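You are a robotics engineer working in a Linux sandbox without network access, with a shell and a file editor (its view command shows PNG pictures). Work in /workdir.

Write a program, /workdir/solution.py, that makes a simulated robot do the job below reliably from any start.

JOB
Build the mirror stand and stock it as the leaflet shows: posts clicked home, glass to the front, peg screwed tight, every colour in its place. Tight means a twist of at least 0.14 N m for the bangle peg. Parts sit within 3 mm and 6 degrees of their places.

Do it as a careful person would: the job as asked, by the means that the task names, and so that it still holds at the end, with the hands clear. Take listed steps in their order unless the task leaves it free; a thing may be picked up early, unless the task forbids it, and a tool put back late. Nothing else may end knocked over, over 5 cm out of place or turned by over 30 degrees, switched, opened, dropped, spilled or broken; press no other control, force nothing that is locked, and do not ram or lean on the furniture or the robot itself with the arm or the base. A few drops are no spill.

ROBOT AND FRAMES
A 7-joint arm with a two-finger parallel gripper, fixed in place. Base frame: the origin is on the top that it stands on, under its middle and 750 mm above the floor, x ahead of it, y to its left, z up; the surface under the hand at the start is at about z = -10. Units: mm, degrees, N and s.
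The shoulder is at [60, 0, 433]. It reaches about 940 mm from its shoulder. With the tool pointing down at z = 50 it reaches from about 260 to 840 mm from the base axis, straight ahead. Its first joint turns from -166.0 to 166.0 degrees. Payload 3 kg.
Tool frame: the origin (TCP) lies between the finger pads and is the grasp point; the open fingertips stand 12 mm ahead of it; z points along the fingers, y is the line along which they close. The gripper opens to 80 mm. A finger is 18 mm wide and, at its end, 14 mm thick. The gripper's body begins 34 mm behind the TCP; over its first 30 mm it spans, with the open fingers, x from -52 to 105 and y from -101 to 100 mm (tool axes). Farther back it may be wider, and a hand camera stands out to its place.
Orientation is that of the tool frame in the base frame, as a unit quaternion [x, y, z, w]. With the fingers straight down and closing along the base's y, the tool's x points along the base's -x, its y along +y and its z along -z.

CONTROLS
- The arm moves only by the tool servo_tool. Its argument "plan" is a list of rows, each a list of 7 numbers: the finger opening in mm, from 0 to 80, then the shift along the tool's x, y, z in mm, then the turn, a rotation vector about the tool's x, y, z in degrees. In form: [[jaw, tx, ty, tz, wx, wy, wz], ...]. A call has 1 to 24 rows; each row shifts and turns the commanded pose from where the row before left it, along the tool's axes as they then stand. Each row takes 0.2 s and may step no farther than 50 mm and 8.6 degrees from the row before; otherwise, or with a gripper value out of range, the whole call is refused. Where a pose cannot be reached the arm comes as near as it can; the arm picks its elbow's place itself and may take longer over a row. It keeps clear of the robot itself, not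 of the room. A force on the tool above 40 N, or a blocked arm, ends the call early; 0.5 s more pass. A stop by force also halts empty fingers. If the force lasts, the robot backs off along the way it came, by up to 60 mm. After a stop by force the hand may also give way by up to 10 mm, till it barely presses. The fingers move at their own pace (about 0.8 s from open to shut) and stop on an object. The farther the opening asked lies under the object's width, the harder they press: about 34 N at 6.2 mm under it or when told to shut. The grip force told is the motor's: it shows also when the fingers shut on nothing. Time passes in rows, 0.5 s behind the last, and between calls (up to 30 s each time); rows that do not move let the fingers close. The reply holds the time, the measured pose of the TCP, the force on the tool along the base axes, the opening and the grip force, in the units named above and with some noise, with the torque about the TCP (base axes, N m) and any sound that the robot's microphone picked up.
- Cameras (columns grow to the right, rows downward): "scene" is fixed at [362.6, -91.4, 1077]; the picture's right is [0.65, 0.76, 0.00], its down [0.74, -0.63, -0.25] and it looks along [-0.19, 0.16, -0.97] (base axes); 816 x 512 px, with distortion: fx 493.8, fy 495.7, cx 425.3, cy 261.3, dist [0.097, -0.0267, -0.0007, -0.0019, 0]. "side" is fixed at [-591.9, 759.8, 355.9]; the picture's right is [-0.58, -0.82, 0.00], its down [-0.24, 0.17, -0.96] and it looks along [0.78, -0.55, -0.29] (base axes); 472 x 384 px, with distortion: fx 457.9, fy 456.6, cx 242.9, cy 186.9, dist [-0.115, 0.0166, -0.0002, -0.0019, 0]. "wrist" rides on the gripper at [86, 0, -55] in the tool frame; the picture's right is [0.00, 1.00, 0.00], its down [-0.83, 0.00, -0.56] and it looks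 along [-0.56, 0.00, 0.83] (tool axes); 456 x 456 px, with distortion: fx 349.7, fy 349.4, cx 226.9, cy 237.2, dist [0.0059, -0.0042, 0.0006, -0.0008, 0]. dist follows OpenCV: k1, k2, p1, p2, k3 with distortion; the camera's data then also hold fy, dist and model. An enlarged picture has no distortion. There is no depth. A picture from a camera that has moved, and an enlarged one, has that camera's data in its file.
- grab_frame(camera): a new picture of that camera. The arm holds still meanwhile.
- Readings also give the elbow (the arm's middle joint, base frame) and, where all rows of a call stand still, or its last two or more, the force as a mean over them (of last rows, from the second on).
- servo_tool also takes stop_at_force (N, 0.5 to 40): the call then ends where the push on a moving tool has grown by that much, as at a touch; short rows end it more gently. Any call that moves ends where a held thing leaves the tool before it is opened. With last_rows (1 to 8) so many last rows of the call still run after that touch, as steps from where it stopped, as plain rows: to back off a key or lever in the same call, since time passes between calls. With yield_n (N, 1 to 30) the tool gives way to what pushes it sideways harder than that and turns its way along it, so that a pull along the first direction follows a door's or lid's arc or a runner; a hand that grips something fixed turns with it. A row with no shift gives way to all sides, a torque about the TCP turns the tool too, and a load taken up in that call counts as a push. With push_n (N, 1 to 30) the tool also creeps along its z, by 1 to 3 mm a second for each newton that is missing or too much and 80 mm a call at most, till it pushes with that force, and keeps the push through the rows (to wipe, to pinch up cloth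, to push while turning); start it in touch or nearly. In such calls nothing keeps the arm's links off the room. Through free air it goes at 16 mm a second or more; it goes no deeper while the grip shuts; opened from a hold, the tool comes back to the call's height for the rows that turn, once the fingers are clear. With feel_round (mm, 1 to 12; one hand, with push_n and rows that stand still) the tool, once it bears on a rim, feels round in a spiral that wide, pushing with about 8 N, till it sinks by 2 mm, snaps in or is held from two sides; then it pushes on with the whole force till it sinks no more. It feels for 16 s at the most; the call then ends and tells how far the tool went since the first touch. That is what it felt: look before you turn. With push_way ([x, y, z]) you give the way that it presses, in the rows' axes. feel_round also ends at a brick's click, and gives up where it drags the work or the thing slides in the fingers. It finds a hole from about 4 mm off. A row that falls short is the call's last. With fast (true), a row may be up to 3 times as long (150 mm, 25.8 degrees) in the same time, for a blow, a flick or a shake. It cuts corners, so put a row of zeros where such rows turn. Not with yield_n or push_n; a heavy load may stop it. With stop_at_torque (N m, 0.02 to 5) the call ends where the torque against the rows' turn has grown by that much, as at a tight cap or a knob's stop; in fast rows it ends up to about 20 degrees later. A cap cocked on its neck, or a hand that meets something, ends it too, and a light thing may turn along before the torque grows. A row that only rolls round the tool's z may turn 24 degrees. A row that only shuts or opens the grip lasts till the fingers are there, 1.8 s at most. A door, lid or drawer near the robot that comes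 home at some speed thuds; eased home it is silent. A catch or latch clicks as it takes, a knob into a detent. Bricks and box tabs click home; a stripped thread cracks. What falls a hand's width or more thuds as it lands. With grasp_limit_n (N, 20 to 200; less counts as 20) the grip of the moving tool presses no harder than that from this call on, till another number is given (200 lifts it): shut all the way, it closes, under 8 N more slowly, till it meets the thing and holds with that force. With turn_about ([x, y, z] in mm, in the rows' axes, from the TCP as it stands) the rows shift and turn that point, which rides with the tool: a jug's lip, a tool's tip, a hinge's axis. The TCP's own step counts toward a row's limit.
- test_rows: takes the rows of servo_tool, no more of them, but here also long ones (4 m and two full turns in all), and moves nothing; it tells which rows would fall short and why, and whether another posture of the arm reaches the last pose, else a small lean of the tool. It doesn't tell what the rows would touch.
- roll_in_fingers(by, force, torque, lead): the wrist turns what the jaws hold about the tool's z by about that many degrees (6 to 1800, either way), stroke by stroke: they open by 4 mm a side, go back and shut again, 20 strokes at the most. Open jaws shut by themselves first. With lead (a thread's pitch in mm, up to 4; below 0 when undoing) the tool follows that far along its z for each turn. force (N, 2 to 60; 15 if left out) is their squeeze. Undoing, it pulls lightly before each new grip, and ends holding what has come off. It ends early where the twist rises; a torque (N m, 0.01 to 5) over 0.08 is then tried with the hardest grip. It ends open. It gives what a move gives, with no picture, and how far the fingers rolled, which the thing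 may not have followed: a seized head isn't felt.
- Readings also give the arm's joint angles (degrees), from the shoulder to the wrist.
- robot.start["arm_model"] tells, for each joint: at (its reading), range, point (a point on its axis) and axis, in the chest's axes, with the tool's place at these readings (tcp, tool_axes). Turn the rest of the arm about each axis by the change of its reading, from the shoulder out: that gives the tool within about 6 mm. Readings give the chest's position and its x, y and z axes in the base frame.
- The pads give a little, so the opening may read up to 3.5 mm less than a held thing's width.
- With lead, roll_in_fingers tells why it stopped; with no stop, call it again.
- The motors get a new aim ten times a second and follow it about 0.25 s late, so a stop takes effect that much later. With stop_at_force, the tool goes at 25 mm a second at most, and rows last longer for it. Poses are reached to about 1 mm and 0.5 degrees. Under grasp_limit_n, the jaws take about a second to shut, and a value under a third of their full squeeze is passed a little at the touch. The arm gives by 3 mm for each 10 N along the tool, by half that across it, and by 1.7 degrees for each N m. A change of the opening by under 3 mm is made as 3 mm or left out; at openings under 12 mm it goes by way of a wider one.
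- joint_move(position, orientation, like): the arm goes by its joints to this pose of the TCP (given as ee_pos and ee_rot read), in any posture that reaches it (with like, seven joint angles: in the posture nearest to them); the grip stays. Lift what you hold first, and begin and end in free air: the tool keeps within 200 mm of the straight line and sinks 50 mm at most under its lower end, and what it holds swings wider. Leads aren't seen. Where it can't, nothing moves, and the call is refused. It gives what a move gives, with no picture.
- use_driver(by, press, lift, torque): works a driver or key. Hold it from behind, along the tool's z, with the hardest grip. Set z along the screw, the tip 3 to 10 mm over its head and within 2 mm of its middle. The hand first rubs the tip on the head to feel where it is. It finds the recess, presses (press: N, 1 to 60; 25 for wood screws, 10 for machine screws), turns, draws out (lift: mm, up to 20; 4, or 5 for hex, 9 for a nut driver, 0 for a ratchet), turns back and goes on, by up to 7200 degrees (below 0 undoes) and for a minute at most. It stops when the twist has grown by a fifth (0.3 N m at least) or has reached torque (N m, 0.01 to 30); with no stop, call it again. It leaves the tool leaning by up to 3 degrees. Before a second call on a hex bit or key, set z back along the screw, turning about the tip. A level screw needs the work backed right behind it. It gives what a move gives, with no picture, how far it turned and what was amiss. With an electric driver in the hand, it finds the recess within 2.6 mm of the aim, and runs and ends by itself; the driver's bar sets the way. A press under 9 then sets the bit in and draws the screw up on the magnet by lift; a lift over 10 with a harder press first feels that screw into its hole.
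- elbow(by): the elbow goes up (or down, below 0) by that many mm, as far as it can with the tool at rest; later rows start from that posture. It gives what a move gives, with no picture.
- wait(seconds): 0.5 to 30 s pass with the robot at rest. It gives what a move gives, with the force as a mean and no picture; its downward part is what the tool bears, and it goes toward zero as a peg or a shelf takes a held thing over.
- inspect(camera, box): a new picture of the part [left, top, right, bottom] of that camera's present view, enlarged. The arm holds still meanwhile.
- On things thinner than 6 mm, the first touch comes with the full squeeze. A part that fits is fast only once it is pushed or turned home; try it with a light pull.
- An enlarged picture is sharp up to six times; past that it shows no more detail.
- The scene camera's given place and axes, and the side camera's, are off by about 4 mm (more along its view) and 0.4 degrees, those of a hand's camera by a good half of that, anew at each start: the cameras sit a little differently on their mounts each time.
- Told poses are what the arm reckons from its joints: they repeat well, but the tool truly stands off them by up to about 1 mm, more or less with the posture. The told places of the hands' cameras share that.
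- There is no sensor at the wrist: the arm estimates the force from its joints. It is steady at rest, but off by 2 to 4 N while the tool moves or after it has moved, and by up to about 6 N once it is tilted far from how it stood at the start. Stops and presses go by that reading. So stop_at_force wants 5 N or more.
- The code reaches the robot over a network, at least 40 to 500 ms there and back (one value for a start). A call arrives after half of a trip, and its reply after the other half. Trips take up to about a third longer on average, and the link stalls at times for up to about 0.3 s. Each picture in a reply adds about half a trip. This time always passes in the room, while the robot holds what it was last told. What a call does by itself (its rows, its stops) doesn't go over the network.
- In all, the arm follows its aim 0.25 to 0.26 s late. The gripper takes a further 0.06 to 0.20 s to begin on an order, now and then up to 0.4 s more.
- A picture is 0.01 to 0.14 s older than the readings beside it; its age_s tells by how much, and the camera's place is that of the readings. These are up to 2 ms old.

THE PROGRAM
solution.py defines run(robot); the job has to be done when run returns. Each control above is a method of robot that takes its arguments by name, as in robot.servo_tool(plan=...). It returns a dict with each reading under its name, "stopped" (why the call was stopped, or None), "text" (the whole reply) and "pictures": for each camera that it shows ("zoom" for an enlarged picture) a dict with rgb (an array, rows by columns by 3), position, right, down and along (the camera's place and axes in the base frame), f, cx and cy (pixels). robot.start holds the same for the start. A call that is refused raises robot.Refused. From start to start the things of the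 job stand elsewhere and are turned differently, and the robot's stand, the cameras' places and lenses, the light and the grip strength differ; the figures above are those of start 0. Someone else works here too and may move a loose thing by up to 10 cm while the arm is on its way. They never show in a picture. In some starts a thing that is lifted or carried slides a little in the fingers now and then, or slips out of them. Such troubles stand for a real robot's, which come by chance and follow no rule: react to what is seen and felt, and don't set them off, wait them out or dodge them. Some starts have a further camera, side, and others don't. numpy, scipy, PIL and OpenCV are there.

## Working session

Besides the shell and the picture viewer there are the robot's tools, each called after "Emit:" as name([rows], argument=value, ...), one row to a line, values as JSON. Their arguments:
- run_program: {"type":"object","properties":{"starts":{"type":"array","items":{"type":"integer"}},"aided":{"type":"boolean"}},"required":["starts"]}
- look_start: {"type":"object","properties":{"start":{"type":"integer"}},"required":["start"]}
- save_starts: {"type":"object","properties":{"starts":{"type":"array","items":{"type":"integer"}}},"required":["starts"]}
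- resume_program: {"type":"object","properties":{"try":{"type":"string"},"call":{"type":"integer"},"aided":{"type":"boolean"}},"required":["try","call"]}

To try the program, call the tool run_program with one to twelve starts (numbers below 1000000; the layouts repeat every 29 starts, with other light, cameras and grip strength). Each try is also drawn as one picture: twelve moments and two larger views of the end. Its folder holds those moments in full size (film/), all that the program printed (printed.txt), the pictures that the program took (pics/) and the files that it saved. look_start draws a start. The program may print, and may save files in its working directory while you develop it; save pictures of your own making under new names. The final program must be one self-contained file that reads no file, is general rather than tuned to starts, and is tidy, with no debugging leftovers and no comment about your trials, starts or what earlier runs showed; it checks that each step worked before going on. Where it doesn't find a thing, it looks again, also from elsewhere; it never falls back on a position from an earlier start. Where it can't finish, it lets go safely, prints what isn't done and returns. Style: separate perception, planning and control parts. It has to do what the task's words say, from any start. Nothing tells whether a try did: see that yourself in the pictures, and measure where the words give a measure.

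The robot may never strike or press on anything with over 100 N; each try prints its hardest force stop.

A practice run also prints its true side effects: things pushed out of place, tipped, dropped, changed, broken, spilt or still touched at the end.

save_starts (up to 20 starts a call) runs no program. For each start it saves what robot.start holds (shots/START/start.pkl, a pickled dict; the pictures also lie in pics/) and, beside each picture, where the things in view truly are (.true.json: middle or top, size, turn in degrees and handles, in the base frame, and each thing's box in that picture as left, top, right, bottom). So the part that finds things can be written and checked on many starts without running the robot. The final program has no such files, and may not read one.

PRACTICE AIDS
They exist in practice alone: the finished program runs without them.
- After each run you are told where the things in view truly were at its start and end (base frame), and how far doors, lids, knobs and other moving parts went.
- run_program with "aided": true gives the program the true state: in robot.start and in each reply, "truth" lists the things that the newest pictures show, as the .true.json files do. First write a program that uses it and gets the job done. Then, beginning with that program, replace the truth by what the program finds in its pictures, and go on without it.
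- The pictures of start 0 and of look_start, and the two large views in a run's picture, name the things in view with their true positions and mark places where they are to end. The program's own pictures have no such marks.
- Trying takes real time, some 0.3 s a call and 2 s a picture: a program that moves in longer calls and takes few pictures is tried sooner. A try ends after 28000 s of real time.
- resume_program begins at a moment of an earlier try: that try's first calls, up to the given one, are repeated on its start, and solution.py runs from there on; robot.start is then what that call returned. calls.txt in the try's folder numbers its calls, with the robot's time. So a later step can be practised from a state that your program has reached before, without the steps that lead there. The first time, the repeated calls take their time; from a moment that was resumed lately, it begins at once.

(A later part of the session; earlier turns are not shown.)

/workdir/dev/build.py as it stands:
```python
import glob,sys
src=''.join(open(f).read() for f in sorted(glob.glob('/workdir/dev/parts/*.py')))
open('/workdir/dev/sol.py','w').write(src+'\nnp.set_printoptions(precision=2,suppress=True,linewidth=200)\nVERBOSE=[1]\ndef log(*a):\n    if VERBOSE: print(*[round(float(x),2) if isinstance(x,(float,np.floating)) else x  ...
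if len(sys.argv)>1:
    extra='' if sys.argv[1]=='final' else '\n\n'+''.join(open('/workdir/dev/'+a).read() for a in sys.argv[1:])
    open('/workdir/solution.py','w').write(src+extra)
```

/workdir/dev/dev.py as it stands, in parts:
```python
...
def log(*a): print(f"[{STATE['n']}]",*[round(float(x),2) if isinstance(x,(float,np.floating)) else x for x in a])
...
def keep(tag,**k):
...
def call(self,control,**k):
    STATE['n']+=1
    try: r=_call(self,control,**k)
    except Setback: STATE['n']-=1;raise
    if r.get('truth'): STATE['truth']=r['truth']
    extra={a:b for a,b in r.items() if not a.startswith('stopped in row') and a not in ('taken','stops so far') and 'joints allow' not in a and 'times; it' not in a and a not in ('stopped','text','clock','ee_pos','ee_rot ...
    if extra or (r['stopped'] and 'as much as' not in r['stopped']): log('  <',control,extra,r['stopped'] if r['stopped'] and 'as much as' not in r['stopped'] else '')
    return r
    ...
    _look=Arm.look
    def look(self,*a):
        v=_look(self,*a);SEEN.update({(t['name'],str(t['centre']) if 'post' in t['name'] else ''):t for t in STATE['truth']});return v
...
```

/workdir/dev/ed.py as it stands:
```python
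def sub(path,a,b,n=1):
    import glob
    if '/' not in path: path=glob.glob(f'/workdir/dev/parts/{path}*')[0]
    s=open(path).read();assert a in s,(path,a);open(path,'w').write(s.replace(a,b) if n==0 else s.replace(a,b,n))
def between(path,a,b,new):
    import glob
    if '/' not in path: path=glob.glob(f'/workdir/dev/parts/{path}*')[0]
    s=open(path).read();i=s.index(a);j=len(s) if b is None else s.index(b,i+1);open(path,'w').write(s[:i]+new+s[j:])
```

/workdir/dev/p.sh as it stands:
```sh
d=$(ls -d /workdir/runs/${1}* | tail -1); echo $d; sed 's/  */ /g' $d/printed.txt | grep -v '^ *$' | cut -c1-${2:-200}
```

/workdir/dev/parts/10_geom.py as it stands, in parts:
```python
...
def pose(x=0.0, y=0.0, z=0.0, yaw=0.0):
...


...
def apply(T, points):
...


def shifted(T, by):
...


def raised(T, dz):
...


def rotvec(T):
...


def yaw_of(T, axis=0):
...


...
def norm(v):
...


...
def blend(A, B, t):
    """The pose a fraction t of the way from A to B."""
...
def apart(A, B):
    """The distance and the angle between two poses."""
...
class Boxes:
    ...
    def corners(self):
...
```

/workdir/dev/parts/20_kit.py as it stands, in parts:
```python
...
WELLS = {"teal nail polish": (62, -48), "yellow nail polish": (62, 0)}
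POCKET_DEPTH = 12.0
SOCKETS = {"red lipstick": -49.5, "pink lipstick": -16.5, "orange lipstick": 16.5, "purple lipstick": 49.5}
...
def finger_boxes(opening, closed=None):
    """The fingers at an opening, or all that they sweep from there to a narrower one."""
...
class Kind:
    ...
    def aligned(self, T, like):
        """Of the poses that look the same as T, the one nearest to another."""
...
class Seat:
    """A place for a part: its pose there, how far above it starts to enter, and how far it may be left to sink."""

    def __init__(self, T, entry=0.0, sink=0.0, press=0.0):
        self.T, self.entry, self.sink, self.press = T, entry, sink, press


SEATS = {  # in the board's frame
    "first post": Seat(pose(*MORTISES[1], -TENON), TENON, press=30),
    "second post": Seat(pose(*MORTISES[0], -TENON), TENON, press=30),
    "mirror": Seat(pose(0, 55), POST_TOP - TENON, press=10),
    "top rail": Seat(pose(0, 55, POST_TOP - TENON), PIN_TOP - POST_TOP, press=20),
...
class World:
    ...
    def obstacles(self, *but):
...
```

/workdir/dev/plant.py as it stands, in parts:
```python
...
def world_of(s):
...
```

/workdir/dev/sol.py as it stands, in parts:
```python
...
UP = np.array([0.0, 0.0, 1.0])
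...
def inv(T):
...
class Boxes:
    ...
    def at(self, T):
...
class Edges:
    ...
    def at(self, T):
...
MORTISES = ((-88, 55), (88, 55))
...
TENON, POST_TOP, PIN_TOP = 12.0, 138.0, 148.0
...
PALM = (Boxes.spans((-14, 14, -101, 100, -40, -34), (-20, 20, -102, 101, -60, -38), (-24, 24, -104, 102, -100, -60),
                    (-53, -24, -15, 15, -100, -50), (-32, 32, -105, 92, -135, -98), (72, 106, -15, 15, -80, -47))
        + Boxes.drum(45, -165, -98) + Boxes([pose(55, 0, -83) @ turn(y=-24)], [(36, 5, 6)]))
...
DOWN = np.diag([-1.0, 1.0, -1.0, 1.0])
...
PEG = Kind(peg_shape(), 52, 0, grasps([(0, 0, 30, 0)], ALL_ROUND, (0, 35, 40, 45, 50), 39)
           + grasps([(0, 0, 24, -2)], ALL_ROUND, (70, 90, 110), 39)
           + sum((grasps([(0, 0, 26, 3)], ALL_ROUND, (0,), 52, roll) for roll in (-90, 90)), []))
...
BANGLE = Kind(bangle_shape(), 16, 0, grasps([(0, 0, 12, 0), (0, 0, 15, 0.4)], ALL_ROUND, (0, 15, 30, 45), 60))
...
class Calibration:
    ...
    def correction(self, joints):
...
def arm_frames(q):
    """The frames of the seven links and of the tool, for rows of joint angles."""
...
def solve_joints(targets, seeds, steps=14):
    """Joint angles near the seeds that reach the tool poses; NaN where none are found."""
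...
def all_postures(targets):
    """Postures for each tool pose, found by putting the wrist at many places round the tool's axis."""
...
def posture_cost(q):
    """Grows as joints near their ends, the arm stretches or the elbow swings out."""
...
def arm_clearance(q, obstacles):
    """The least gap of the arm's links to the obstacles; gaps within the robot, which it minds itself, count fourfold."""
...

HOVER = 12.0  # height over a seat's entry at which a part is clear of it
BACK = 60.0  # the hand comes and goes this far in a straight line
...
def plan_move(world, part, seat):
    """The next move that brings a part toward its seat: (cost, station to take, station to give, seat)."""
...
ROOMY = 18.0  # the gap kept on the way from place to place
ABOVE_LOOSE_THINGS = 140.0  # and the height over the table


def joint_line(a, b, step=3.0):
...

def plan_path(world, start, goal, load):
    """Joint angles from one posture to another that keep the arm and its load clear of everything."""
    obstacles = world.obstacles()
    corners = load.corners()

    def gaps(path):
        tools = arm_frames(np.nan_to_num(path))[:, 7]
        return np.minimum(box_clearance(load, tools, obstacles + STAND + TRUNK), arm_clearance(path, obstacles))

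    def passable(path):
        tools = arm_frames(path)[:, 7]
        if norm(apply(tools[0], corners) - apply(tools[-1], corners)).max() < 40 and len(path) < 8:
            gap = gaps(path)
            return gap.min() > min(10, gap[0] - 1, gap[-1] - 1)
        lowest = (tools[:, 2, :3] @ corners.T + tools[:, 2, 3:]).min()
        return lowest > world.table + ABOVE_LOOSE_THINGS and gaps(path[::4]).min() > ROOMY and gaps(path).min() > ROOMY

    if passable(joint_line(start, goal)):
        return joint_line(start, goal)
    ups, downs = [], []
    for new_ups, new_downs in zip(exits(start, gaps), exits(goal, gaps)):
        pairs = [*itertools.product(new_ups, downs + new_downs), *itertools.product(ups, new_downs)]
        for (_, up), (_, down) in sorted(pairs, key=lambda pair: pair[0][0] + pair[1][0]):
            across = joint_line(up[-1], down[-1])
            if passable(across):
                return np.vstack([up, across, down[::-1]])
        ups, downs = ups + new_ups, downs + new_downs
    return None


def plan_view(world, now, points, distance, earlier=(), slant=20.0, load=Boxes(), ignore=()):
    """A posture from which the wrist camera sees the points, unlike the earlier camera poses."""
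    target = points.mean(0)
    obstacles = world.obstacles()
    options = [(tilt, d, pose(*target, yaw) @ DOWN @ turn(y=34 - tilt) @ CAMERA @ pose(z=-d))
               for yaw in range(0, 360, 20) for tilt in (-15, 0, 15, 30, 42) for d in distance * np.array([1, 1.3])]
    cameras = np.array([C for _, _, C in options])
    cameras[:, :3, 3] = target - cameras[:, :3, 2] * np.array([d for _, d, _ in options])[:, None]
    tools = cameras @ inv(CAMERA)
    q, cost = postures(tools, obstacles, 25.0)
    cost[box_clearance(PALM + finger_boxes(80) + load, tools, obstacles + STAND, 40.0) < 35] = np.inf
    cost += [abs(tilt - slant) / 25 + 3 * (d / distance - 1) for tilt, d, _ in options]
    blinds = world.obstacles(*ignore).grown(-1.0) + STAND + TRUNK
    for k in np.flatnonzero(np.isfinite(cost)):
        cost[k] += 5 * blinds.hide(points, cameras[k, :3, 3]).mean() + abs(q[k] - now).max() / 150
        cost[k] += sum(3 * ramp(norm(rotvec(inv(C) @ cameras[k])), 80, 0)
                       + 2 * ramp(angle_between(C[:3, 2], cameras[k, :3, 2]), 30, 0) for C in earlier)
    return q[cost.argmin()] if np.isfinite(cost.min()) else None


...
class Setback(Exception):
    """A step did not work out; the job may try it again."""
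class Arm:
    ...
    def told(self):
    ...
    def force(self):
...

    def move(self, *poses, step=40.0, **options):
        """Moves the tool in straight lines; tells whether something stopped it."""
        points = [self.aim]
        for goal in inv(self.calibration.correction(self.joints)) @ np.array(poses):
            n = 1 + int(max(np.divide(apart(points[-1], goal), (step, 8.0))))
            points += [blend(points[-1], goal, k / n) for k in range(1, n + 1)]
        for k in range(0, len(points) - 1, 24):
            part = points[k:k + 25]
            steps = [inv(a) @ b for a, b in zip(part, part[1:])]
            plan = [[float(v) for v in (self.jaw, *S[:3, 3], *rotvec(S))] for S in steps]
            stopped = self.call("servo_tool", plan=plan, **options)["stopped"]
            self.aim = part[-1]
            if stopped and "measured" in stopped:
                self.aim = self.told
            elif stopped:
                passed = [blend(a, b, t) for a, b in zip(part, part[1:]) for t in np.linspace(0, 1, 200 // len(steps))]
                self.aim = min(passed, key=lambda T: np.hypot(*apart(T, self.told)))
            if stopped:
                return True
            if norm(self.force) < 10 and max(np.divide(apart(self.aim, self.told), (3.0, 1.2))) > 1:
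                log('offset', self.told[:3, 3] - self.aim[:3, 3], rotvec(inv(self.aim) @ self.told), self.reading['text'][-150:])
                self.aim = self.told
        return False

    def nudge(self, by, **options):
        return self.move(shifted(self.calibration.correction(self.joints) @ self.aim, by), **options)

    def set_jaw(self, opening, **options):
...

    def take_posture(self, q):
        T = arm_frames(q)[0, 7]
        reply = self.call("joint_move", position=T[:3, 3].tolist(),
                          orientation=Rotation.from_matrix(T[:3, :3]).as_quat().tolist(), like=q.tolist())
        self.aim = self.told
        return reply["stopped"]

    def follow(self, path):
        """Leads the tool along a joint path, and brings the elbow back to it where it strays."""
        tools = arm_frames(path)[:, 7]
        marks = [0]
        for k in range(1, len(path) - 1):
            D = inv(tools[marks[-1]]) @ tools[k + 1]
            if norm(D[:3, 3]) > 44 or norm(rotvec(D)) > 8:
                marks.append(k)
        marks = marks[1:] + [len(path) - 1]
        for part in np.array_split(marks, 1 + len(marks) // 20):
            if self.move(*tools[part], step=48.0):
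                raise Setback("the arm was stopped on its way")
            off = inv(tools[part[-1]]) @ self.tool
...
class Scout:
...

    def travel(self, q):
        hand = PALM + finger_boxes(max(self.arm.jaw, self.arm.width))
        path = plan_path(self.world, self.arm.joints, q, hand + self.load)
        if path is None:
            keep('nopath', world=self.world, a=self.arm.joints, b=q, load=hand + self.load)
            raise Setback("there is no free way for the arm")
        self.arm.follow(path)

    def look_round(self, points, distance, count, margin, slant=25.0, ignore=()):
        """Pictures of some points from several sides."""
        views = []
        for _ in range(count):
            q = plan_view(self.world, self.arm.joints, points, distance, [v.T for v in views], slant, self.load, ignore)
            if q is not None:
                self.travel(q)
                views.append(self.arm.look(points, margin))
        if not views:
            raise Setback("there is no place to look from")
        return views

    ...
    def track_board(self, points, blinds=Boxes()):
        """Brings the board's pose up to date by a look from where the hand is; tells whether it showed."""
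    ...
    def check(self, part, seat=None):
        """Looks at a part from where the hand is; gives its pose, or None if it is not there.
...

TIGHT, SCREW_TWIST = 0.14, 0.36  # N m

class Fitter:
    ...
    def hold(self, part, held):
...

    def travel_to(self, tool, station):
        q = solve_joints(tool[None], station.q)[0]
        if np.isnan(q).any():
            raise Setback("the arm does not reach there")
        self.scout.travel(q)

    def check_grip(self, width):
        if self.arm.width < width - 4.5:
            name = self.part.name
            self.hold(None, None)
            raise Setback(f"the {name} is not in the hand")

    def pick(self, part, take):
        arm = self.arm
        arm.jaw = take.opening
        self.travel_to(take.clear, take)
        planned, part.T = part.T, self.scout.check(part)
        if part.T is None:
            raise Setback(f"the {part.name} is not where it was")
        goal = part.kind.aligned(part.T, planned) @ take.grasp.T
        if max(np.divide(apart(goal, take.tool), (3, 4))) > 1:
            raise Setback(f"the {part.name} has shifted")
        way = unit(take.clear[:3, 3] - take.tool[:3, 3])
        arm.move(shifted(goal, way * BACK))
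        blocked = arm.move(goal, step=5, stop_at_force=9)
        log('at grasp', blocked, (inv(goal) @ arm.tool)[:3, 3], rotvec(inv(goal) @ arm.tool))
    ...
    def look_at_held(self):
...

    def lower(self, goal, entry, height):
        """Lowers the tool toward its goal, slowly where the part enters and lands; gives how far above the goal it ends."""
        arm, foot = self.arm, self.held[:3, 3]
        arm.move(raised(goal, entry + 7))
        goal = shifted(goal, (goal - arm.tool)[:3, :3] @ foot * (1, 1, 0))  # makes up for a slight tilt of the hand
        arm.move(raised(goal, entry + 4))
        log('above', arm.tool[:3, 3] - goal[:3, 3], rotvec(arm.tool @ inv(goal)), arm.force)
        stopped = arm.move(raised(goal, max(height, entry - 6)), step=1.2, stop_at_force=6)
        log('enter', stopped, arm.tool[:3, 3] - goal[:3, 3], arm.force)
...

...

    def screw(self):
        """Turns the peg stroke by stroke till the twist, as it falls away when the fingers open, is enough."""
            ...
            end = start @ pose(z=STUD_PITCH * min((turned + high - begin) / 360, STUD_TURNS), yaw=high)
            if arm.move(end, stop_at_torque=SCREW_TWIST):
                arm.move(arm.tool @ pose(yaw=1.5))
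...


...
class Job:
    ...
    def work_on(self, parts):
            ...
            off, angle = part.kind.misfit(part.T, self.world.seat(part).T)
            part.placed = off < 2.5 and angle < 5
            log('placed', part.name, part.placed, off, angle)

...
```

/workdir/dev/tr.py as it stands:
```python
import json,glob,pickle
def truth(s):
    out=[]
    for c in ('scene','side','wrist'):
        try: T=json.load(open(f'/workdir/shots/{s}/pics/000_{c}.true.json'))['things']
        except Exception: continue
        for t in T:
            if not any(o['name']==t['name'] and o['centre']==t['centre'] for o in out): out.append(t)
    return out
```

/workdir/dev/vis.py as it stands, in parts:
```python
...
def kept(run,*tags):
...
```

```bash
cd /workdir/dev && cat > /tmp/e.py <<'EOF'
from ed import *
sub('20','POCKET_DEPTH = 12.0','POCKET_DEPTH = 11.0')
sub('20','''"first post": Seat(pose(*MORTISES[1], -TENON), TENON, press=30),
    "second post": Seat(pose(*MORTISES[0], -TENON), TENON, press=30),
    "mirror": Seat(pose(0, 55), POST_TOP - TENON, press=10),''','''"first post": Seat(pose(*MORTISES[1], 0.5 - TENON), TENON, press=30),
    "second post": Seat(pose(*MORTISES[0], 0.5 - TENON), TENON, press=30),
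    "mirror": Seat(pose(0, 55, 0.5), POST_TOP - TENON, press=12),''')
sub('20','sink=0.0, press=0.0):','sink=0.0, press=8.0):')
sub('52','HOVER = 12.0','HOVER = 18.0')
sub('52','''ABOVE_LOOSE_THINGS = 140.0  # and the height over the table
''','''ABOVE_LOOSE_THINGS = 140.0  # and the height over the table
LOFTY = 330.0  # with the TCP this high over the table, the arm may change its posture freely
''')
sub('52','''def plan_path(world, start, goal, load):
    """Joint angles from one posture to another that keep the arm and its load clear of everything."""''','''def plan_path(world, start, goal, load, lofty=False):
    """Joint angles from one posture to another that keep the arm and its load clear of everything."""''')
sub('52','''        if norm(apply(tools[0], corners)''','''        if lofty and tools[:, 2, 3].min() < world.table + LOFTY:
            return False
        if norm(apply(tools[0], corners)''')
sub('52','''def plan_view(''','''def comes_through(world, q, tools, planned):
    """Whether the arm, led by its tool alone, stays clear and ends in a posture about as good as the planned one."""
    path = [q]
    for tool in tools:
        path.append(solve_joints(tool[None], path[-1])[0])
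    gaps = arm_clearance(np.array(path), world.obstacles())
    log('predicted', path[-1], gaps.min(), posture_cost(path[-1]), posture_cost(planned))
    return gaps.min() > min(3, gaps[0] - 1) and posture_cost(path[-1]) < posture_cost(planned) + 1.2


def legs(world, path):
    """Splits a path into low stretches and short lofty swings, each with whether it is a swing."""
    places = arm_frames(path)[:, 7, :3, 3]
    lofty = places[:, 2] > world.table + LOFTY

    def swings(a, b):
        share = np.append(0, np.cumsum(norm(np.diff(path[a:b + 1], axis=0))))[:, None]
        share /= max(share[-1, 0], 1e-9)
        bend, bulge = (v[a:b + 1] - v[a] - share * (v[b] - v[a]) for v in (path, places))
        return lofty[a:b + 1].all() and abs(bend).max() < 1 and norm(bulge).max() < 120 and bulge[:, 2].min() > -25

    a = 0
    while a < len(path) - 1:
        b, swing = a + 1, swings(a, a + 1)
        while b < len(path) - 1 and (swings(a, b + 1) if swing else not swings(b, b + 1)):
            b += 1
        yield path[a:b + 1], swing
        a = b


def plan_view(''')
between('60','    def move(self','    def nudge','''    def rows(self, poses):
        steps = [inv(a) @ b for a, b in zip(poses, poses[1:])]
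        return [[float(v) for v in (self.jaw, *S[:3, 3], *rotvec(S))] for S in steps]

    def reaches(self, poses):
        """Whether the tool can be led through the poses from the present posture."""
        some = np.array(poses)[np.linspace(0, len(poses) - 1, min(len(poses), 24)).astype(int)]
        some = inv(self.calibration.correction(self.joints)) @ some
        reply = self.call("test_rows", plan=self.rows([self.aim, *some]))
        return "row" not in str(reply.get("would fall short", ""))

    def move(self, *poses, step=40.0, **options):
        """Moves the tool in straight lines; tells whether something stopped it."""
        points = [self.aim]
        for goal in inv(self.calibration.correction(self.joints)) @ np.array(poses):
            n = 1 + int(max(np.divide(apart(points[-1], goal), (step, 8.0))))
            points += [blend(points[-1], goal, k / n) for k in range(1, n + 1)]
        for k in range(0, len(points) - 1, 24):
            part = points[k:k + 25]
            stopped = self.call("servo_tool", plan=self.rows(part), **options)["stopped"]
            self.aim = part[-1]
            if stopped:
                passed = [blend(a, b, t) for a, b in zip(part, part[1:]) for t in np.linspace(0, 1, 200 // len(part))]
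                self.aim = min(passed, key=lambda T: np.hypot(*apart(T, self.told)))
            if "measured" in str(stopped) or max(np.divide(apart(self.aim, self.told), (5.0, 1.5))) > 1:
                log('offset', self.told[:3, 3] - self.aim[:3, 3], rotvec(inv(self.aim) @ self.told))
                self.aim = self.told
            self.aim = shifted(self.aim, (self.told - self.aim)[:3, 3] / 2)  # half of a miss is taken to be lasting
            if stopped:
                return True
        return False

''')
between('60','    def take_posture','    def look(','''    def take_posture(self, q):
        T = arm_frames(q)[0, 7]
        reply = self.call("joint_move", position=T[:3, 3].tolist(),
                          orientation=Rotation.from_matrix(T[:3, :3]).as_quat().tolist(), like=q.tolist())
        self.aim = self.told
        if reply["stopped"]:
            raise Setback("the arm was stopped on its way")

    def follow(self, path):
        """Leads the tool along a joint path."""
        tools = arm_frames(path + self.calibration.bias)[:, 7]
        marks = [0]
        for k in range(1, len(path) - 1):
            if max(np.divide(apart(tools[marks[-1]], tools[k + 1]), (44, 8))) > 1:
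                marks.append(k)
        if self.move(*tools[marks[1:] + [-1]], step=48.0):
            raise Setback("the arm was stopped on its way")

''')
between('62','    def travel','    def look_round','''    def travel(self, q, onward=()):
        """Brings the tool to where a posture has it, with the arm so that it can go on to the further poses."""
        arm, world = self.arm, self.world
        hand = PALM + finger_boxes(max(arm.jaw, arm.width)) + self.load
        ends = [arm_frames(q)[0, 7], *onward]
        planned = solve_joints(ends[-1][None], q)[0]
        path = plan_path(world, arm.joints, q, hand)
        if path is not None:
            tools = [*arm_frames(path[::2])[:, 7], *ends]
            if comes_through(world, arm.joints, tools, planned) and arm.reaches(tools):
                arm.follow(path)
                if comes_through(world, arm.joints, ends, planned):
                    return
        path = plan_path(world, arm.joints, q, hand, lofty=True)
        if path is None:
            keep('nopath', world=world, a=arm.joints, b=q, load=hand)
            raise Setback("there is no free way for the arm")
        for leg, swing in legs(world, path):
            if swing:
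                arm.take_posture(leg[-1])
            else:
                arm.follow(leg)
        log('lofty', q, arm.joints)
        if apart(arm.told, ends[0])[0] > 8 or (onward and not arm.reaches(onward)):
            raise Setback("the arm does not reach there")

''')
between('64','    def travel_to','    def check_grip','''    def travel_to(self, tool, station):
        q = solve_joints(tool[None], station.q)[0]
        if np.isnan(q).any():
            raise Setback("the arm does not reach there")
        self.scout.travel(q, [blend(tool, station.tool, t) for t in (0.33, 0.67, 1)])

''')
sub('64','''        arm.jaw = take.opening
        self.travel_to(take.clear, take)
''','''        self.travel_to(take.clear, take)
        arm.set_jaw(take.opening)
''')
between('64','    def lower(','    def screw(','''    def sink(self, goal, height, step):
        """Pushes down toward a height over the goal for as long as the part gives; tells how high it ends."""
        before, above = np.inf, (self.arm.tool - goal)[2, 3]
        while above > height + 1 and above < before - 0.5:
            stopped = self.arm.nudge((height - above) * UP, step=step, stop_at_force=PUSH)
            before, above = above, (self.arm.tool - goal)[2, 3]
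            log('sink', stopped, self.arm.tool[:3, 3] - goal[:3, 3], self.arm.force)
        return above

    def insert(self, goal, seat, height):
        """Brings the held part into its seat, trying round the aim where it lands on the rim."""
        arm, foot = self.arm, self.held[:3, 3]
        ring = [pose(yaw=a)[:3, 0] * r for r in (1.3, 2.6) for a in (0, 180, 60, 240, 120, 300)]
        for offset in [np.zeros(3)] + ring:
            arm.move(raised(goal, seat.entry + 8) @ pose(yaw=-0.8 * np.sign(yaw_of(inv(goal) @ arm.tool))))
            arm.move(raised(goal, seat.entry + 6))
            lean = (goal - arm.tool)[:3, :3] @ foot * (1, 1, 0)
            arm.move(shifted(goal, offset + lean + (seat.entry + 3) * UP))
            log('above', arm.tool[:3, 3] - goal[:3, 3] - lean, rotvec(arm.tool @ inv(goal)), arm.force)
            inside = max(height, seat.entry - 7)
            if self.sink(goal, inside, 1.3) < max(inside + 1.5, seat.entry - 4):
                return self.sink(goal, max(height, min(inside, 3)), 2.5)
        raise Setback(f"the {self.part.name} does not go into its place")

    def press(self, force):
        self.arm.nudge(-UP * (7 + 0.35 * force), step=0.8, stop_at_force=max(5.0, force - max(0, self.arm.force[2] - 2)))

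    def put(self, give, seat):
        arm, world, scout, part = self.arm, self.world, self.scout, self.part
        on_board = np.allclose(seat.T, world.seat(part).T)
        self.travel_to(raised(give.tool, seat.entry + HOVER - give.height), give)
        self.check_grip(give.grasp.width)
        foot = apply(seat.T, part.kind.shape.boxes.corners() * (1, 1, 0))
        if on_board:
            scout.track_board(foot)
            seat = world.seat(part)
        self.look_at_held()
        target = part.kind.aligned(seat.T, arm.tool @ self.held)
        goal = target @ inv(self.held)
        self.insert(goal, seat, give.height)
        if not give.height:
            self.press(seat.press)
            log('pressed', arm.tool[:3, 3] - goal[:3, 3], arm.force, arm.sounds)
        if part.kind is PEG and on_board:
            self.screw()
        arm.set_jaw(give.opening, grasp_limit_n=200)
        self.hold(None, None)
        part.T = target
        arm.nudge(give.clear[:3, 3] - give.tool[:3, 3], step=12)
        if on_board:
            before = world.board
            scout.track_board(foot, part.kind.shape.boxes.at(target))
            part.T = world.board @ inv(before) @ target
        part.T = scout.check(part, seat if seat.entry and part.kind is not BANGLE else None)

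''')
sub('64','TIGHT, SCREW_TWIST = 0.14, 0.36  # N m','TIGHT, SCREW_TWIST = 0.14, 0.33  # N m\nPUSH, SCREW_GRIP = 12.0, 26.0  # N')
sub('64','stop_at_torque=SCREW_TWIST):','stop_at_torque=SCREW_TWIST, grasp_limit_n=SCREW_GRIP):')
sub('70','off < 2.5 and angle < 5','off < 4 and angle < 5')
EOF
python3 /tmp/e.py && echo '{"aided":1,"resume":["018_start16",126],"first":"011_start16"}' > cfg.json && python3 build.py dev.py && python3 -c "import sol"
```

```text
Traceback (most recent call last):
  File "/tmp/e.py", line 1, in <module>
    from ed import *
ModuleNotFoundError: No module named 'ed'
```

Emit:
resume_program(try="018_start16", call=126, aided=true)

```text
start 16: the program ran to its end; ended at 253 s after 26 calls; force stops 0; side effects: none; picture: runs/020_start16/film.png
truly, at the start (base frame, mm): mirror middle [344.0, 345.0, 65.0], turned -90.0 degrees; top rail middle [159.0, 343.0, 17.0], turned -90.0 degrees; bangle middle [400.0, -374.0, 11.0], turned -87.0 degrees; lipstick rack middle [218.0, -289.0, 17.0], turned -87.0 degrees; brush holder middle [247.0, -398.0, 25.0], turned -87.0 degrees; red lipstick middle [296.0, -353.0, 39.0], turned -98.0 degrees; pink lipstick middle [279.0, -318.0, 39.0], turned 174.0 degrees; orange lipstick middle [334.0, -358.0, 39.0], turned -87.0 degrees; purple lipstick middle [390.0, -447.0, 33.0], turned 113.0 degrees; teal nail polish middle [338.0, -238.0, 36.0], turned -87.0 degrees; yellow nail polish middle [292.0, -224.0, 36.0], turned -75.0 degrees; black powder brush middle [403.0, -234.0, 64.0], turned -87.0 degrees; white blusher brush middle [406.0, -289.0, 64.0], turned -87.0 degrees; grooved post middle [244.0, 404.0, 77.0], turned -90.0 degrees; grooved post middle [244.0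, 344.0, 77.0], turned -90.0 degrees; bangle peg middle [245.0, 274.0, 29.0], turned 90.0 degrees
truly, at the end (base frame, mm): mirror middle [374.0, 4.0, 81.0], turned -87.0 degrees; top rail middle [374.0, 6.0, 150.0], turned 93.0 degrees; bangle middle [400.0, -374.0, 11.0], turned -87.0 degrees; lipstick rack middle [218.0, -289.0, 17.0], turned -87.0 degrees; brush holder middle [247.0, -398.0, 25.0], turned -87.0 degrees; red lipstick middle [296.0, -353.0, 39.0], turned -98.0 degrees; pink lipstick middle [279.0, -318.0, 39.0], turned 174.0 degrees; orange lipstick middle [334.0, -358.0, 39.0], turned -87.0 degrees; purple lipstick middle [390.0, -447.0, 33.0], turned 113.0 degrees; teal nail polish middle [338.0, -238.0, 36.0], turned -87.0 degrees; yellow nail polish middle [292.0, -224.0, 36.0], turned -75.0 degrees; black powder brush middle [403.0, -234.0, 64.0], turned -87.0 degrees; white blusher brush middle [406.0, -289.0, 64.0], turned -87.0 degrees; grooved post middle [368.0, 93.0, 81.0], turned -87.0 degrees; grooved post middle [379.0, -83.0, 81.0], turned -87.0 degrees; bangle peg middle [245.0, 274.0, 29.0], turned 90.0 degrees
```

```bash
cd /workdir/dev && python3 - < /tmp/e.py && echo '{"aided":1,"resume":["018_start16",126],"first":"011_start16"}' > cfg.json && python3 build.py dev.py && python3 -c "import sol" && echo ok
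```

```text
ok
```

Emit:
resume_program(try="018_start16", call=126, aided=true)

```text
start 16: the program ran to its end; ended at 545 s after 172 calls; force stops 0; side effects: pink lipstick is still touched; picture: runs/021_start16/film.png
truly, at the start (base frame, mm): mirror middle [344.0, 345.0, 65.0], turned -90.0 degrees; top rail middle [159.0, 343.0, 17.0], turned -90.0 degrees; bangle middle [400.0, -374.0, 11.0], turned -87.0 degrees; lipstick rack middle [218.0, -289.0, 17.0], turned -87.0 degrees; brush holder middle [247.0, -398.0, 25.0], turned -87.0 degrees; red lipstick middle [296.0, -353.0, 39.0], turned -98.0 degrees; pink lipstick middle [279.0, -318.0, 39.0], turned 174.0 degrees; orange lipstick middle [334.0, -358.0, 39.0], turned -87.0 degrees; purple lipstick middle [390.0, -447.0, 33.0], turned 113.0 degrees; teal nail polish middle [338.0, -238.0, 36.0], turned -87.0 degrees; yellow nail polish middle [292.0, -224.0, 36.0], turned -75.0 degrees; black powder brush middle [403.0, -234.0, 64.0], turned -87.0 degrees; white blusher brush middle [406.0, -289.0, 64.0], turned -87.0 degrees; grooved post middle [244.0, 404.0, 77.0], turned -90.0 degrees; grooved post middle [244.0, 344.0, 77.0], turned -90.0 degrees; bangle peg middle [245.0, 274.0, 29.0], turned 90.0 degrees
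truly, at the end (base frame, mm): mirror middle [374.0, 4.0, 81.0], turned -87.0 degrees; top rail middle [374.0, 5.0, 150.0], turned 93.0 degrees; bangle middle [400.0, -374.0, 11.0], turned -87.0 degrees; lipstick rack middle [282.0, 32.0, 21.0], turned 93.0 degrees; brush holder middle [288.0, 135.0, 29.0], turned 93.0 degrees; red lipstick middle [279.0, 81.0, 47.0], turned -86.0 degrees; pink lipstick middle [276.0, -319.0, 304.0], turned 174.0 degrees; orange lipstick middle [334.0, -358.0, 39.0], turned -87.0 degrees; purple lipstick middle [390.0, -447.0, 33.0], turned 113.0 degrees; teal nail polish middle [338.0, -238.0, 36.0], turned -87.0 degrees; yellow nail polish middle [292.0, -224.0, 36.0], turned -75.0 degrees; black powder brush middle [403.0, -234.0, 64.0], turned -87.0 degrees; white blusher brush middle [406.0, -289.0, 64.0], turned -87.0 degrees; grooved post middle [369.0, 92.0, 81.0], turned -87.0 degrees; grooved post middle [379.0, -83.0, 81.0], turned -87.0 degrees; bangle peg middle [302.0, -125.0, 45.0], turned -3.0 degrees
                                                                                                                                                                                                                                                                                                                                                                                                                                                                                                                                                                                                                                                                                                                                                                                                                                                                                                                                                                                                                                                                                                                                                                                                                                                                                                                                                                                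                                                                                                                                                                                                                                                                                                                                                                                                                                                                                                                                                                                                                                                                                                                                                                                                                                                                                                                                                                                                                                              
open: ['pink lipstick', 'orange lipstick', 'purple lipstick', 'teal nail polish', 'yellow nail polish', 'bangle', 'black powder brush', 'white blusher brush'] 333 s
```

```bash
cd /workdir && sh dev/p.sh 021 170 | grep -v -E 'MARK|at grasp|grip '
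```

```text
/workdir/runs/021_start16
[126] == bangle peg 0.08 2.1 lean 0.0 [ 0. 0. 33.] h 0.0 [ 55.97 37.1 0. 157.04 0. -14.14 -34.03] [ -7.6 38.19 -25.03 164.09 -38.95 -24.58 19.95]
[126] predicted [ 40.13 38.94 0.92 141.23 -106.51 0.6 57.35] 60.0 0.5043028841278689 0.00813849361061005
[127] < test_rows {'every row is in reach': ''} 
[128] predicted [ 44.73 39.24 -2.88 140.16 -109.19 -1.93 61.7 ] 60.0 0.530916358452929 0.00813849361061005
[130] check bangle peg 0.83 1.0 [-1.38 1.38 -0.16] [-0. 0.03 -0.26]
[134] predicted [-12.87 36.42 -18.63 165.44 -29.01 -23.03 10.37] 60.0 0.7091539051143378 0.9961971194780188
[135] < test_rows {'every row is in reach': ''} 
[137] predicted [-19.1 35.07 -10.44 166.56 -16.15 -21.97 -1.25] 60.0 0.5398861004209157 0.9961971194780188
[138] board 0.8 [ 1.01 -1.04 0. ] -0.23
[139] held 0.88 [ 0.14 -0.08 0.2 ] [-0.12 0.03 0. ]
[142] above [-0.52 0.04 14.57] [ 0.5 -0.04 0.1 ] [-4.6 -0.9 1.6]
[143] sink False [-0.44 -0.05 4.35] [-2.6 -1.3 1.3]
[144] sink True [-0.64 -0.23 3.14] [-4.3 -0.8 -4.2]
[145] pressed [-0.33 -0.33 3.04] [-2.1 -0.5 -7. ] 
[145] range -90.0 5.0
[147] stroke 4.73 0.3 0.1 [ 0.35 0.81 -0.17]
[151] stroke 100.28 0.12 -0.03 [ 0.86 0.03 -0.89]
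[155] stroke 195.4 0.23 -0.04 [-0.12 0.13 -0.88]
[159] stroke 290.75 0.13 0.01 [ 0.9 0.72 -0.56]
[163] stroke 385.76 0.22 0.04 [ 0.81 -0.17 -0.17]
[167] stroke 481.1 0.08 -0.05 [-0.18 -0.35 -2.78]
[171] stroke 576.34 0.14 0.01 [ 0.44 0.34 -1.05]
[175] stroke 671.78 0.2 0.0 [ 0.76 0.45 -1.55]
[179] stroke 767.2 0.15 0.01 [ 0.55 -0.45 -1.37]
[183] stroke 862.43 0.13 -0.05 [ 1.77 0.07 -3.94]
[187] stroke 957.47 0.18 0.0 [ 1.56 -0.72 -3.97]
[191] stroke 1052.7 0.1 0.1 [ 1.08 0.27 -3.35]
[194] < servo_tool {} stopped in row 4: the torque grew by the amount asked; the commanded pose is now the measured one
[194] offset [ 0.02 0.48 -0.44] [-0.03 -0. 0.14]
[196] stroke 1071.4 0.42 0.25 [-0.29 0.69 -4.35]
[199] board 0.66 [-0.9 0.2 0. ] 0.35
[200] check bangle peg 0.94 1.0 [ 0.2 -0.87 0.09] [ 0.56 0.01 -0.24]
[200] placed bangle peg True 1.14 0.56
[200] == lipstick rack 0.59 1.15 lean 0.0 [ 0. 0. 25.] h 2.0 [-67.82 39.82 11.71 154.75 28.48 -15.82 90.67] [ 66.34 43.87 -28.44 156.02 128.63 25. -90.13]
[200] predicted [-72.48 41.43 18.99 152.08 46.84 -17.17 73.45] 60.0 0.2505386860535648 0.11586004301741021
[201] < test_rows {'every row is in reach': ''} 
[203] predicted [-69.5 40.33 14.51 153.88 35.55 -16.2 84.2 ] 60.0 0.1459663088870305 0.11586004301741021
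[205] check lipstick rack 0.8 0.95 [ 2.01 0.84 -0.28] [-0.11 0.17 0.7 ]
[209] predicted [nan nan nan nan nan nan nan] -1.0 inf 0.8355013216199756
[215] lofty [ 66.63 37.02 -30.01 159.29 124.31 21.38 -88.1 ] [ -5.9 36.7 17.2 172.8 20.6 -29.6 -13.9]
[216] < test_rows {'every row is in reach': ''} 
[217] board 0.73 [0.45 0.24 0. ] -0.08
[218] held 0.83 [-0.52 -0.14 0.13] [-0.05 0.7 0.01]
[221] above [ 0.66 -0.36 15.03] [-0.19 -0.04 0.23] [-2.2 -0.7 2.3]
[222] < servo_tool {'out of reach, approached as far as the arm can': 'row 8 (row 8: joint 6 at its end (1 is at the shoulder); short by 3.0 mm and 0.0 degrees)'} 
[222] sink False [ 0.32 -0.56 7.86] [-4.5 -1. -0.2]
[223] sink False [ 0.49 -0.52 4.71] [-3.5 -1.9 0.4]
[224] sink False [ 0.49 -0.61 2.43] [-3.3 -0.5 0. ]
[227] board 0.66 [-0.25 -0.2 0. ] -0.23
[228] check lipstick rack 0.77 0.84 [0.27 0.29 0.84] [ 0.25 -1.53 0.21]
[228] placed lipstick rack True 0.87 1.56
[228] == brush holder 0.62 1.31 lean 7.0 [-0. -0.37 46.98] h 0.0 [-79.51 37.82 11.01 142.3 0. -1.55 -73.89] [ 23.3 31.37 2.93 165.45 -6.37 -10.38 -151.34]
[228] predicted [nan nan nan nan nan nan nan] -1.0 inf 0.014900629834030324
[229] < servo_tool {'out of reach, approached as far as the arm can': 'row 9 (row 9: joint 5, 6 at its end (1 is at the shoulder); short by 24.0 mm and 3.0 degrees)'} 
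[229] offset [ -57.06 -28.66 -112.11] [-2.32 -1.4 14.77]
[234] lofty [-84.22 26.48 15.1 147.27 0.56 5.07 -74.32] [-85.4 26.7 16.1 147.3 -1.8 4.8 -72.5]
[235] < test_rows {'every row is in reach': ''} 
[237] check brush holder 0.85 1.0 [ 2.71 1.35 -0.08] [ 0.06 -0.06 0.46]
[241] predicted [ 26.17 31.76 -4.32 164.37 -25.88 -10.45 -135.82] 53.73 0.03208224169240396 0.002933463011295343
[242] < test_rows {'every row is in reach': ''} 
[245] predicted [ 16.11 34.3 -4.33 152.53 -92.94 -3.53 -78.31] 49.35 0.3862566298928158 0.002933463011295343
[246] board 0.61 [-1.15 0.27 -0. ] 0.21
[247] held 0.82 [-0.06 -0.14 0.36] [ 0.06 -0.22 -0.16]
[250] above [ 0.02 -0.43 14.47] [ 0.02 0.07 -0.16] [-3.4 -0.3 1. ]
[251] sink False [ 0.01 -0.75 3.43] [-5.1 -2.2 2.1]
[252] pressed [-0.15 -0.84 -0.37] [-0.1 -1.4 2.6] 
[255] board 0.64 [ 0.77 0.15 -0. ] 0.12
[256] check brush holder 0.86 0.91 [ 0.22 -0.19 0.54] [ 0.14 0.01 -0.1 ]
[256] placed brush holder True 0.63 0.18
[256] == red lipstick 1.37 0.91 lean 0.0 [ 0. 0. 65.] h 0.0 [-56.24 32.48 0. 145.3 0. 2.22 -48.24] [ 69.25 30.93 -24.28 158.94 121.39 14.34 -77.86]
[256] predicted [-60.18 32.58 1.1 144.97 -13.62 2.52 -37.65] 60.0 0.00839085665501311 3.407814325259516e-32
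[257] < test_rows {'every row is in reach': ''} 
[259] predicted [-58.83 32.53 0.69 145.15 -9.09 2.35 -41.17] 60.0 0.003727411670370795 3.407814325259516e-32
[261] check red lipstick 0.74 1.0 [ 2.75 1.26 -0.2 ] [0.03 0.14 0.04]
Setback: the red lipstick has shifted
[261] == red lipstick 0.21 0.91 lean 0.0 [ 0. 0. 65.] h 0.0 [-55.57 32.54 -0.19 145.12 0. 2.44 -47.77] [ 69.25 30.93 -24.28 158.94 121.39 14.34 -77.86]
[261] predicted [-58.24 32.58 0.56 144.98 -9.16 2.58 -40.65] 60.0 0.00376787631818087 4.661579372190063e-06
[262] < test_rows {'every row is in reach': ''} 
[263] predicted [-58.25 32.58 0.57 144.98 -9.21 2.58 -40.62] 60.0 0.00380637383408047 4.661579372190063e-06
[265] check red lipstick 0.75 1.0 [ 0.17 0.13 -0.2 ] [0.09 0.08 0.24]
[269] predicted [nan nan nan nan nan nan nan] -1.0 inf 0.7259306360470491
[274] lofty [ 65.87 18.31 -21.64 165.03 107.64 6.98 -66.28] [ 46.4 18. -4.7 162.8 112.9 1.9 -74.6]
[275] < test_rows {'every row is in reach': ''} 
[276] board 0.74 [ 0.46 -1.01 0. ] 0.11
[277] held 0.78 [-0.28 -0.07 0.21] [-0.07 0.42 -0.02]
[280] above [ 0.12 0.02 27.19] [-0.17 0.06 -0.18] [-4.1 -0.5 1.3]
[281] sink False [ 0.5 0.53 16.74] [-2.6 -1.2 0.6]
[282] sink False [0.68 0.22 2.37] [-3.3 -0.1 0.5]
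[283] pressed [ 0.35 0.32 -0.25] [-2.5 -0.6 1.8] 
[286] board 0.76 [ 0.39 0.44 -0. ] -0.1
[287] check red lipstick 0.77 0.8 [-0.01 0.17 1.7 ] [ 0.1 -0.51 -0.13]
[287] placed red lipstick True 1.73 0.54
[287] == pink lipstick 0.22 4.07 lean 0.0 [ 0. 0. 71.] h 16.0 [-55.45 29.57 0. 152.23 0. -1.8 40.55] [ 38.12 23.24 -6.64 158.95 128.02 3.32 -99.82]
[287] predicted [-48.26 30.09 0.32 150.13 35.07 -0.27 12.94] 60.0 0.05468020197807002 2.2410629064217116e-32
[288] < test_rows {'every row is in reach': ''} 
[290] predicted [-49.77 29.94 0.75 150.72 29.69 -0.76 17.2 ] 60.0 0.03924920758543238 2.2410629064217116e-32
[292] check pink lipstick 0.74 1.0 [ 1.87 0.95 -0.05] [ 0.12 -0.1 0.04]
[296] predicted [nan nan nan nan nan nan nan] -1.0 inf 0.7416372502922561
Setback: joint_move was refused: it found no way there; nothing moved
ENDED holding
open: ['pink lipstick', 'orange lipstick', 'purple lipstick', 'teal nail polish', 'yellow nail polish', 'bangle', 'black powder brush', 'white blusher brush'] 333 s
```

```bash
cd /workdir/dev && python3 - <<'EOF'
from ed import *
sub('/workdir/dev/dev.py',"    if r.get('truth')","""    with open('calls.pkl','ab') as f: pickle.dump((STATE['n'],control,k,{a:b for a,b in r.items() if a not in ('pictures','text')}),f)
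    if r.get('truth')""")
sub('/workdir/dev/dev.py',"except Setback: STATE['n']-=1;raise","except Setback: STATE['n']-=1;log('refused',np.array(k.get('like',[])),self.joints);raise")
sub('/workdir/dev/dev.py',"('taken','stops so far')","('taken','stops so far','every row is in reach')")
EOF
cat > /tmp/t.py <<'EOF'
from plant import *
VERBOSE.clear()
R=[]
for s in range(40):
    W=world_of(s);r=lambda p:norm(apply(W.board,(*p,0))[:2]-SHOULDER[:2])
    sh=apply(inv(W.board),SHOULDER)
    R.append((s,round(r(RACK_POCKET)),round(r((62,-48))),round(r(STUD)),round(r((-135,-42))),round(sh[0]),round(sh[1])))
print(sorted(R,key=lambda x:x[1]))
d=[d for d in kept(21,'mark') if d['n']==200][0];W=d['world'];p=W.parts['lipstick rack']
c,a,b,seat=plan_move(W,p,W.seat(p));p.T=None
load=PALM+finger_boxes(13)+RACK.shape.boxes.at(inv(a.grasp.T))
qa=solve_joints(raised(a.tool,18)[None],a.q)[0];qb=solve_joints(raised(b.tool,27)[None],b.q)[0]
path=plan_path(W,qa,qb,load,True)
for l,s in legs(W,path): print(s,len(l),l[-1],arm_frames(l[-1])[0,7,:3,3])
EOF
python3 - < /tmp/t.py
```

```text
[(34, 188, 162, 202, 242, 41, -208), (33, 207, 223, 278, 216, -50, -241), (2, 215, 218, 268, 238, -20, -250), (17, 216, 200, 243, 255, 21, -244), (31, 216, 217, 266, 240, -16, -251), (16, 219, 224, 275, 237, -28, -254), (4, 222, 227, 277, 241, -26, -257), (29, 222, 256, 316, 208, -100, -247), (20, 224, 235, 287, 236, -41, -259), (8, 225, 226, 275, 246, -19, -259), (37, 225, 225, 273, 249, -14, -260), (1, 233, 215, 255, 273, 28, -261), (0, 235, 205, 238, 285, 56, -253), (19, 235, 215, 253, 276, 33, -261), (35, 236, 204, 236, 288, 61, -252), (12, 239, 224, 264, 276, 23, -268), (38, 241, 262, 317, 239, -73, -272), (15, 242, 277, 336, 223, -111, -264), (26, 242, 252, 303, 252, -44, -277), (39, 242, 237, 282, 268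, -5, -276), (30, 244, 225, 263, 283, 32, -271), (27, 245, 243, 290, 266, -14, -279), (21, 247, 284, 343, 225, -119, -266), (7, 249, 215, 244, 301, 69, -263), (10, 249, 299, 362, 209, -159, -250), (23, 255, 287, 345, 237, -110, -278), (36, 255, 244, 286, 283, 9, -286), (32, 257, 241, 280, 291, 23, -286), (24, 259, 245, 285, 291, 18, -289), (3, 260, 245, 285, 292, 19, -290), (25, 260, 241, 278, 296, 32, -287), (13, 275, 334, 399, 217, -206, -247), (28, 275, 258, 296, 307, 27, -304), (11, 294, 246, 263, 352, 118, -288), (22, 368, 438, 504, 290, -317, -268), (14, 415, 470, 533, 354, -290, -360), (6, 507, 419, 382, 598, 418, -270), (9, 526, 437, 397, 618, 441, -264), (5, 531, 443, 404, 622, 442, -275), (18, 535, 447, 409, 625, 440, -286)]
False 17 [-57.4  -30.93  -4.43 165.09  -3.17  45.81 118.01] [ 218.   -289.    330.74]
True 4 [-56.58 -35.8   -4.98 161.83  -3.6   53.91 118.5 ] [ 218.   -289.    370.74]
True 30 [ 28.26 -17.64  -1.18 136.01  -0.85  61.61  42.44] [459.66 202.44 442.21]
True 11 [ 54.59 -12.     0.   128.     0.    64.    18.83] [340.61 394.72 458.06]
True 7 [ 62.26  -4.55  -4.26 138.89  13.15  46.15  18.83] [295.29 415.79 339.11]
False 30 [ 66.63  37.02 -30.01 159.29 124.31  21.38 -88.1 ] [282.    33.57  60.74]
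```

```bash
cd /workdir/dev && cat > x3.py <<'EOF'
def run(robot):
    job=Job(robot);arm=job.arm
    def jm(q,tag=''):
        t=arm.reading['clock']
        try: arm.take_posture(np.array(q,float));print('JM',tag,np.round(q),'->',arm.joints,round(arm.reading['clock']-t,1))
        except Setback as e: print('JM',tag,np.round(q),e)
    def P(x,z,yaw=0,y=33): return pose(x,y,z,yaw)@DOWN
    def branch(T,j5):
        o=all_postures(T[None])[0];c=posture_cost(o)+abs(o[:,4]-j5)/10;return o[np.nanargmin(np.where(np.isfinite(c),c,1e9))]
    H=[0,-12,0,128,0,64,0]
    arm.move(raised(arm.tool,130));jm(H)
    for x,z in ((460,340),(400,340),(370,340),(340,250),(300,160)):
        for j5 in (60,100,130):
            jm(branch(P(x,z),j5),(x,z));jm(branch(P(420,z),0),'back')
    def mv(T,step=40,tag=''):
        t=arm.reading['clock'];arm.move(T,step=step);print('S',tag,T[:3,3],arm.joints,(arm.told-T)[:3,3],round(arm.reading['clock']-t,1))
    jm(branch(P(420,160),0));mv(P(400,90))
    for x in (340,320,300,290,280,270,260): mv(P(x,90))
    mv(P(400,90),tag='out')
    for b in (200,-40,-40,200):
        arm.call('elbow',by=b);print('elbow',b,arm.joints,arm.reading['elbow'],(arm.told-arm.aim)[:3,3])
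    mv(P(282,90),tag='in fast');mv(P(282,40),tag='down');mv(P(282,200),tag='up');mv(P(420,200),tag='out')
    jm(branch(P(420,160),0));mv(P(282,90),step=10,tag='in slow')
    for z in (110,130,160,200,240): mv(P(282,z))
EOF
echo '{}' > cfg.json; python3 build.py x3.py dev.py
```

```text
(no output)
```

Emit:
run_program(starts=[16], aided=true)

```text
start 16: the program ran to its end; ended at 129 s after 57 calls; force stops 0; side effects: none; picture: runs/022_start16/film.png
truly, at the start (base frame, mm): mirror middle [344.0, 345.0, 65.0], turned -90.0 degrees; top rail middle [159.0, 343.0, 17.0], turned -90.0 degrees; bangle middle [400.0, -374.0, 11.0], turned -87.0 degrees; lipstick rack middle [218.0, -289.0, 17.0], turned -87.0 degrees; brush holder middle [247.0, -398.0, 25.0], turned -87.0 degrees; red lipstick middle [296.0, -353.0, 39.0], turned -98.0 degrees; pink lipstick middle [279.0, -318.0, 39.0], turned 174.0 degrees; orange lipstick middle [334.0, -358.0, 39.0], turned -87.0 degrees; purple lipstick middle [390.0, -447.0, 33.0], turned 113.0 degrees; teal nail polish middle [338.0, -238.0, 36.0], turned -87.0 degrees; yellow nail polish middle [292.0, -224.0, 36.0], turned -75.0 degrees; black powder brush middle [403.0, -234.0, 64.0], turned -87.0 degrees; white blusher brush middle [406.0, -289.0, 64.0], turned -87.0 degrees; grooved post middle [244.0, 404.0, 77.0], turned -90.0 degrees; grooved post middle [244.0, 344.0, 77.0], turned -90.0 degrees; bangle peg middle [245.0, 274.0, 29.0], turned 90.0 degrees
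truly, at the end (base frame, mm): mirror middle [344.0, 345.0, 65.0], turned -90.0 degrees; top rail middle [159.0, 343.0, 17.0], turned -90.0 degrees; bangle middle [400.0, -374.0, 11.0], turned -87.0 degrees; lipstick rack middle [218.0, -289.0, 17.0], turned -87.0 degrees; brush holder middle [247.0, -398.0, 25.0], turned -87.0 degrees; red lipstick middle [296.0, -353.0, 39.0], turned -98.0 degrees; pink lipstick middle [279.0, -318.0, 39.0], turned 174.0 degrees; orange lipstick middle [334.0, -358.0, 39.0], turned -87.0 degrees; purple lipstick middle [390.0, -447.0, 33.0], turned 113.0 degrees; teal nail polish middle [338.0, -238.0, 36.0], turned -87.0 degrees; yellow nail polish middle [292.0, -224.0, 36.0], turned -75.0 degrees; black powder brush middle [403.0, -234.0, 64.0], turned -87.0 degrees; white blusher brush middle [406.0, -289.0, 64.0], turned -87.0 degrees; grooved post middle [244.0, 404.0, 77.0], turned -90.0 degrees; grooved post middle [244.0, 344.0, 77.0], turned -90.0 degrees; bangle peg middle [245.0, 274.0, 29.0], turned 90.0 degrees
                                                                                                                                                                                                                                                                                                                                                                                                                                                                                                                                                                                                                                                                                                                                                                                                                                                                                                                                                                                                                                                                                                                                                                                                                                                                                                                                                                      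                                                                                                                                                                                                                                                                                                                                                                                                                                                                                                                                                                                                                                                                                                                                                                                                                                                                                                                                       
open: ['first post', 'second post', 'mirror', 'top rail', 'bangle peg', 'brush holder', 'lipstick rack', 'red lipstick', 'pink lipstick', 'orange lipstick', 'purple lipstick', 'teal nail polish', 'yellow nail polish', 'bangle', 'black powder brush', 'white blusher brush'] 82 s
```

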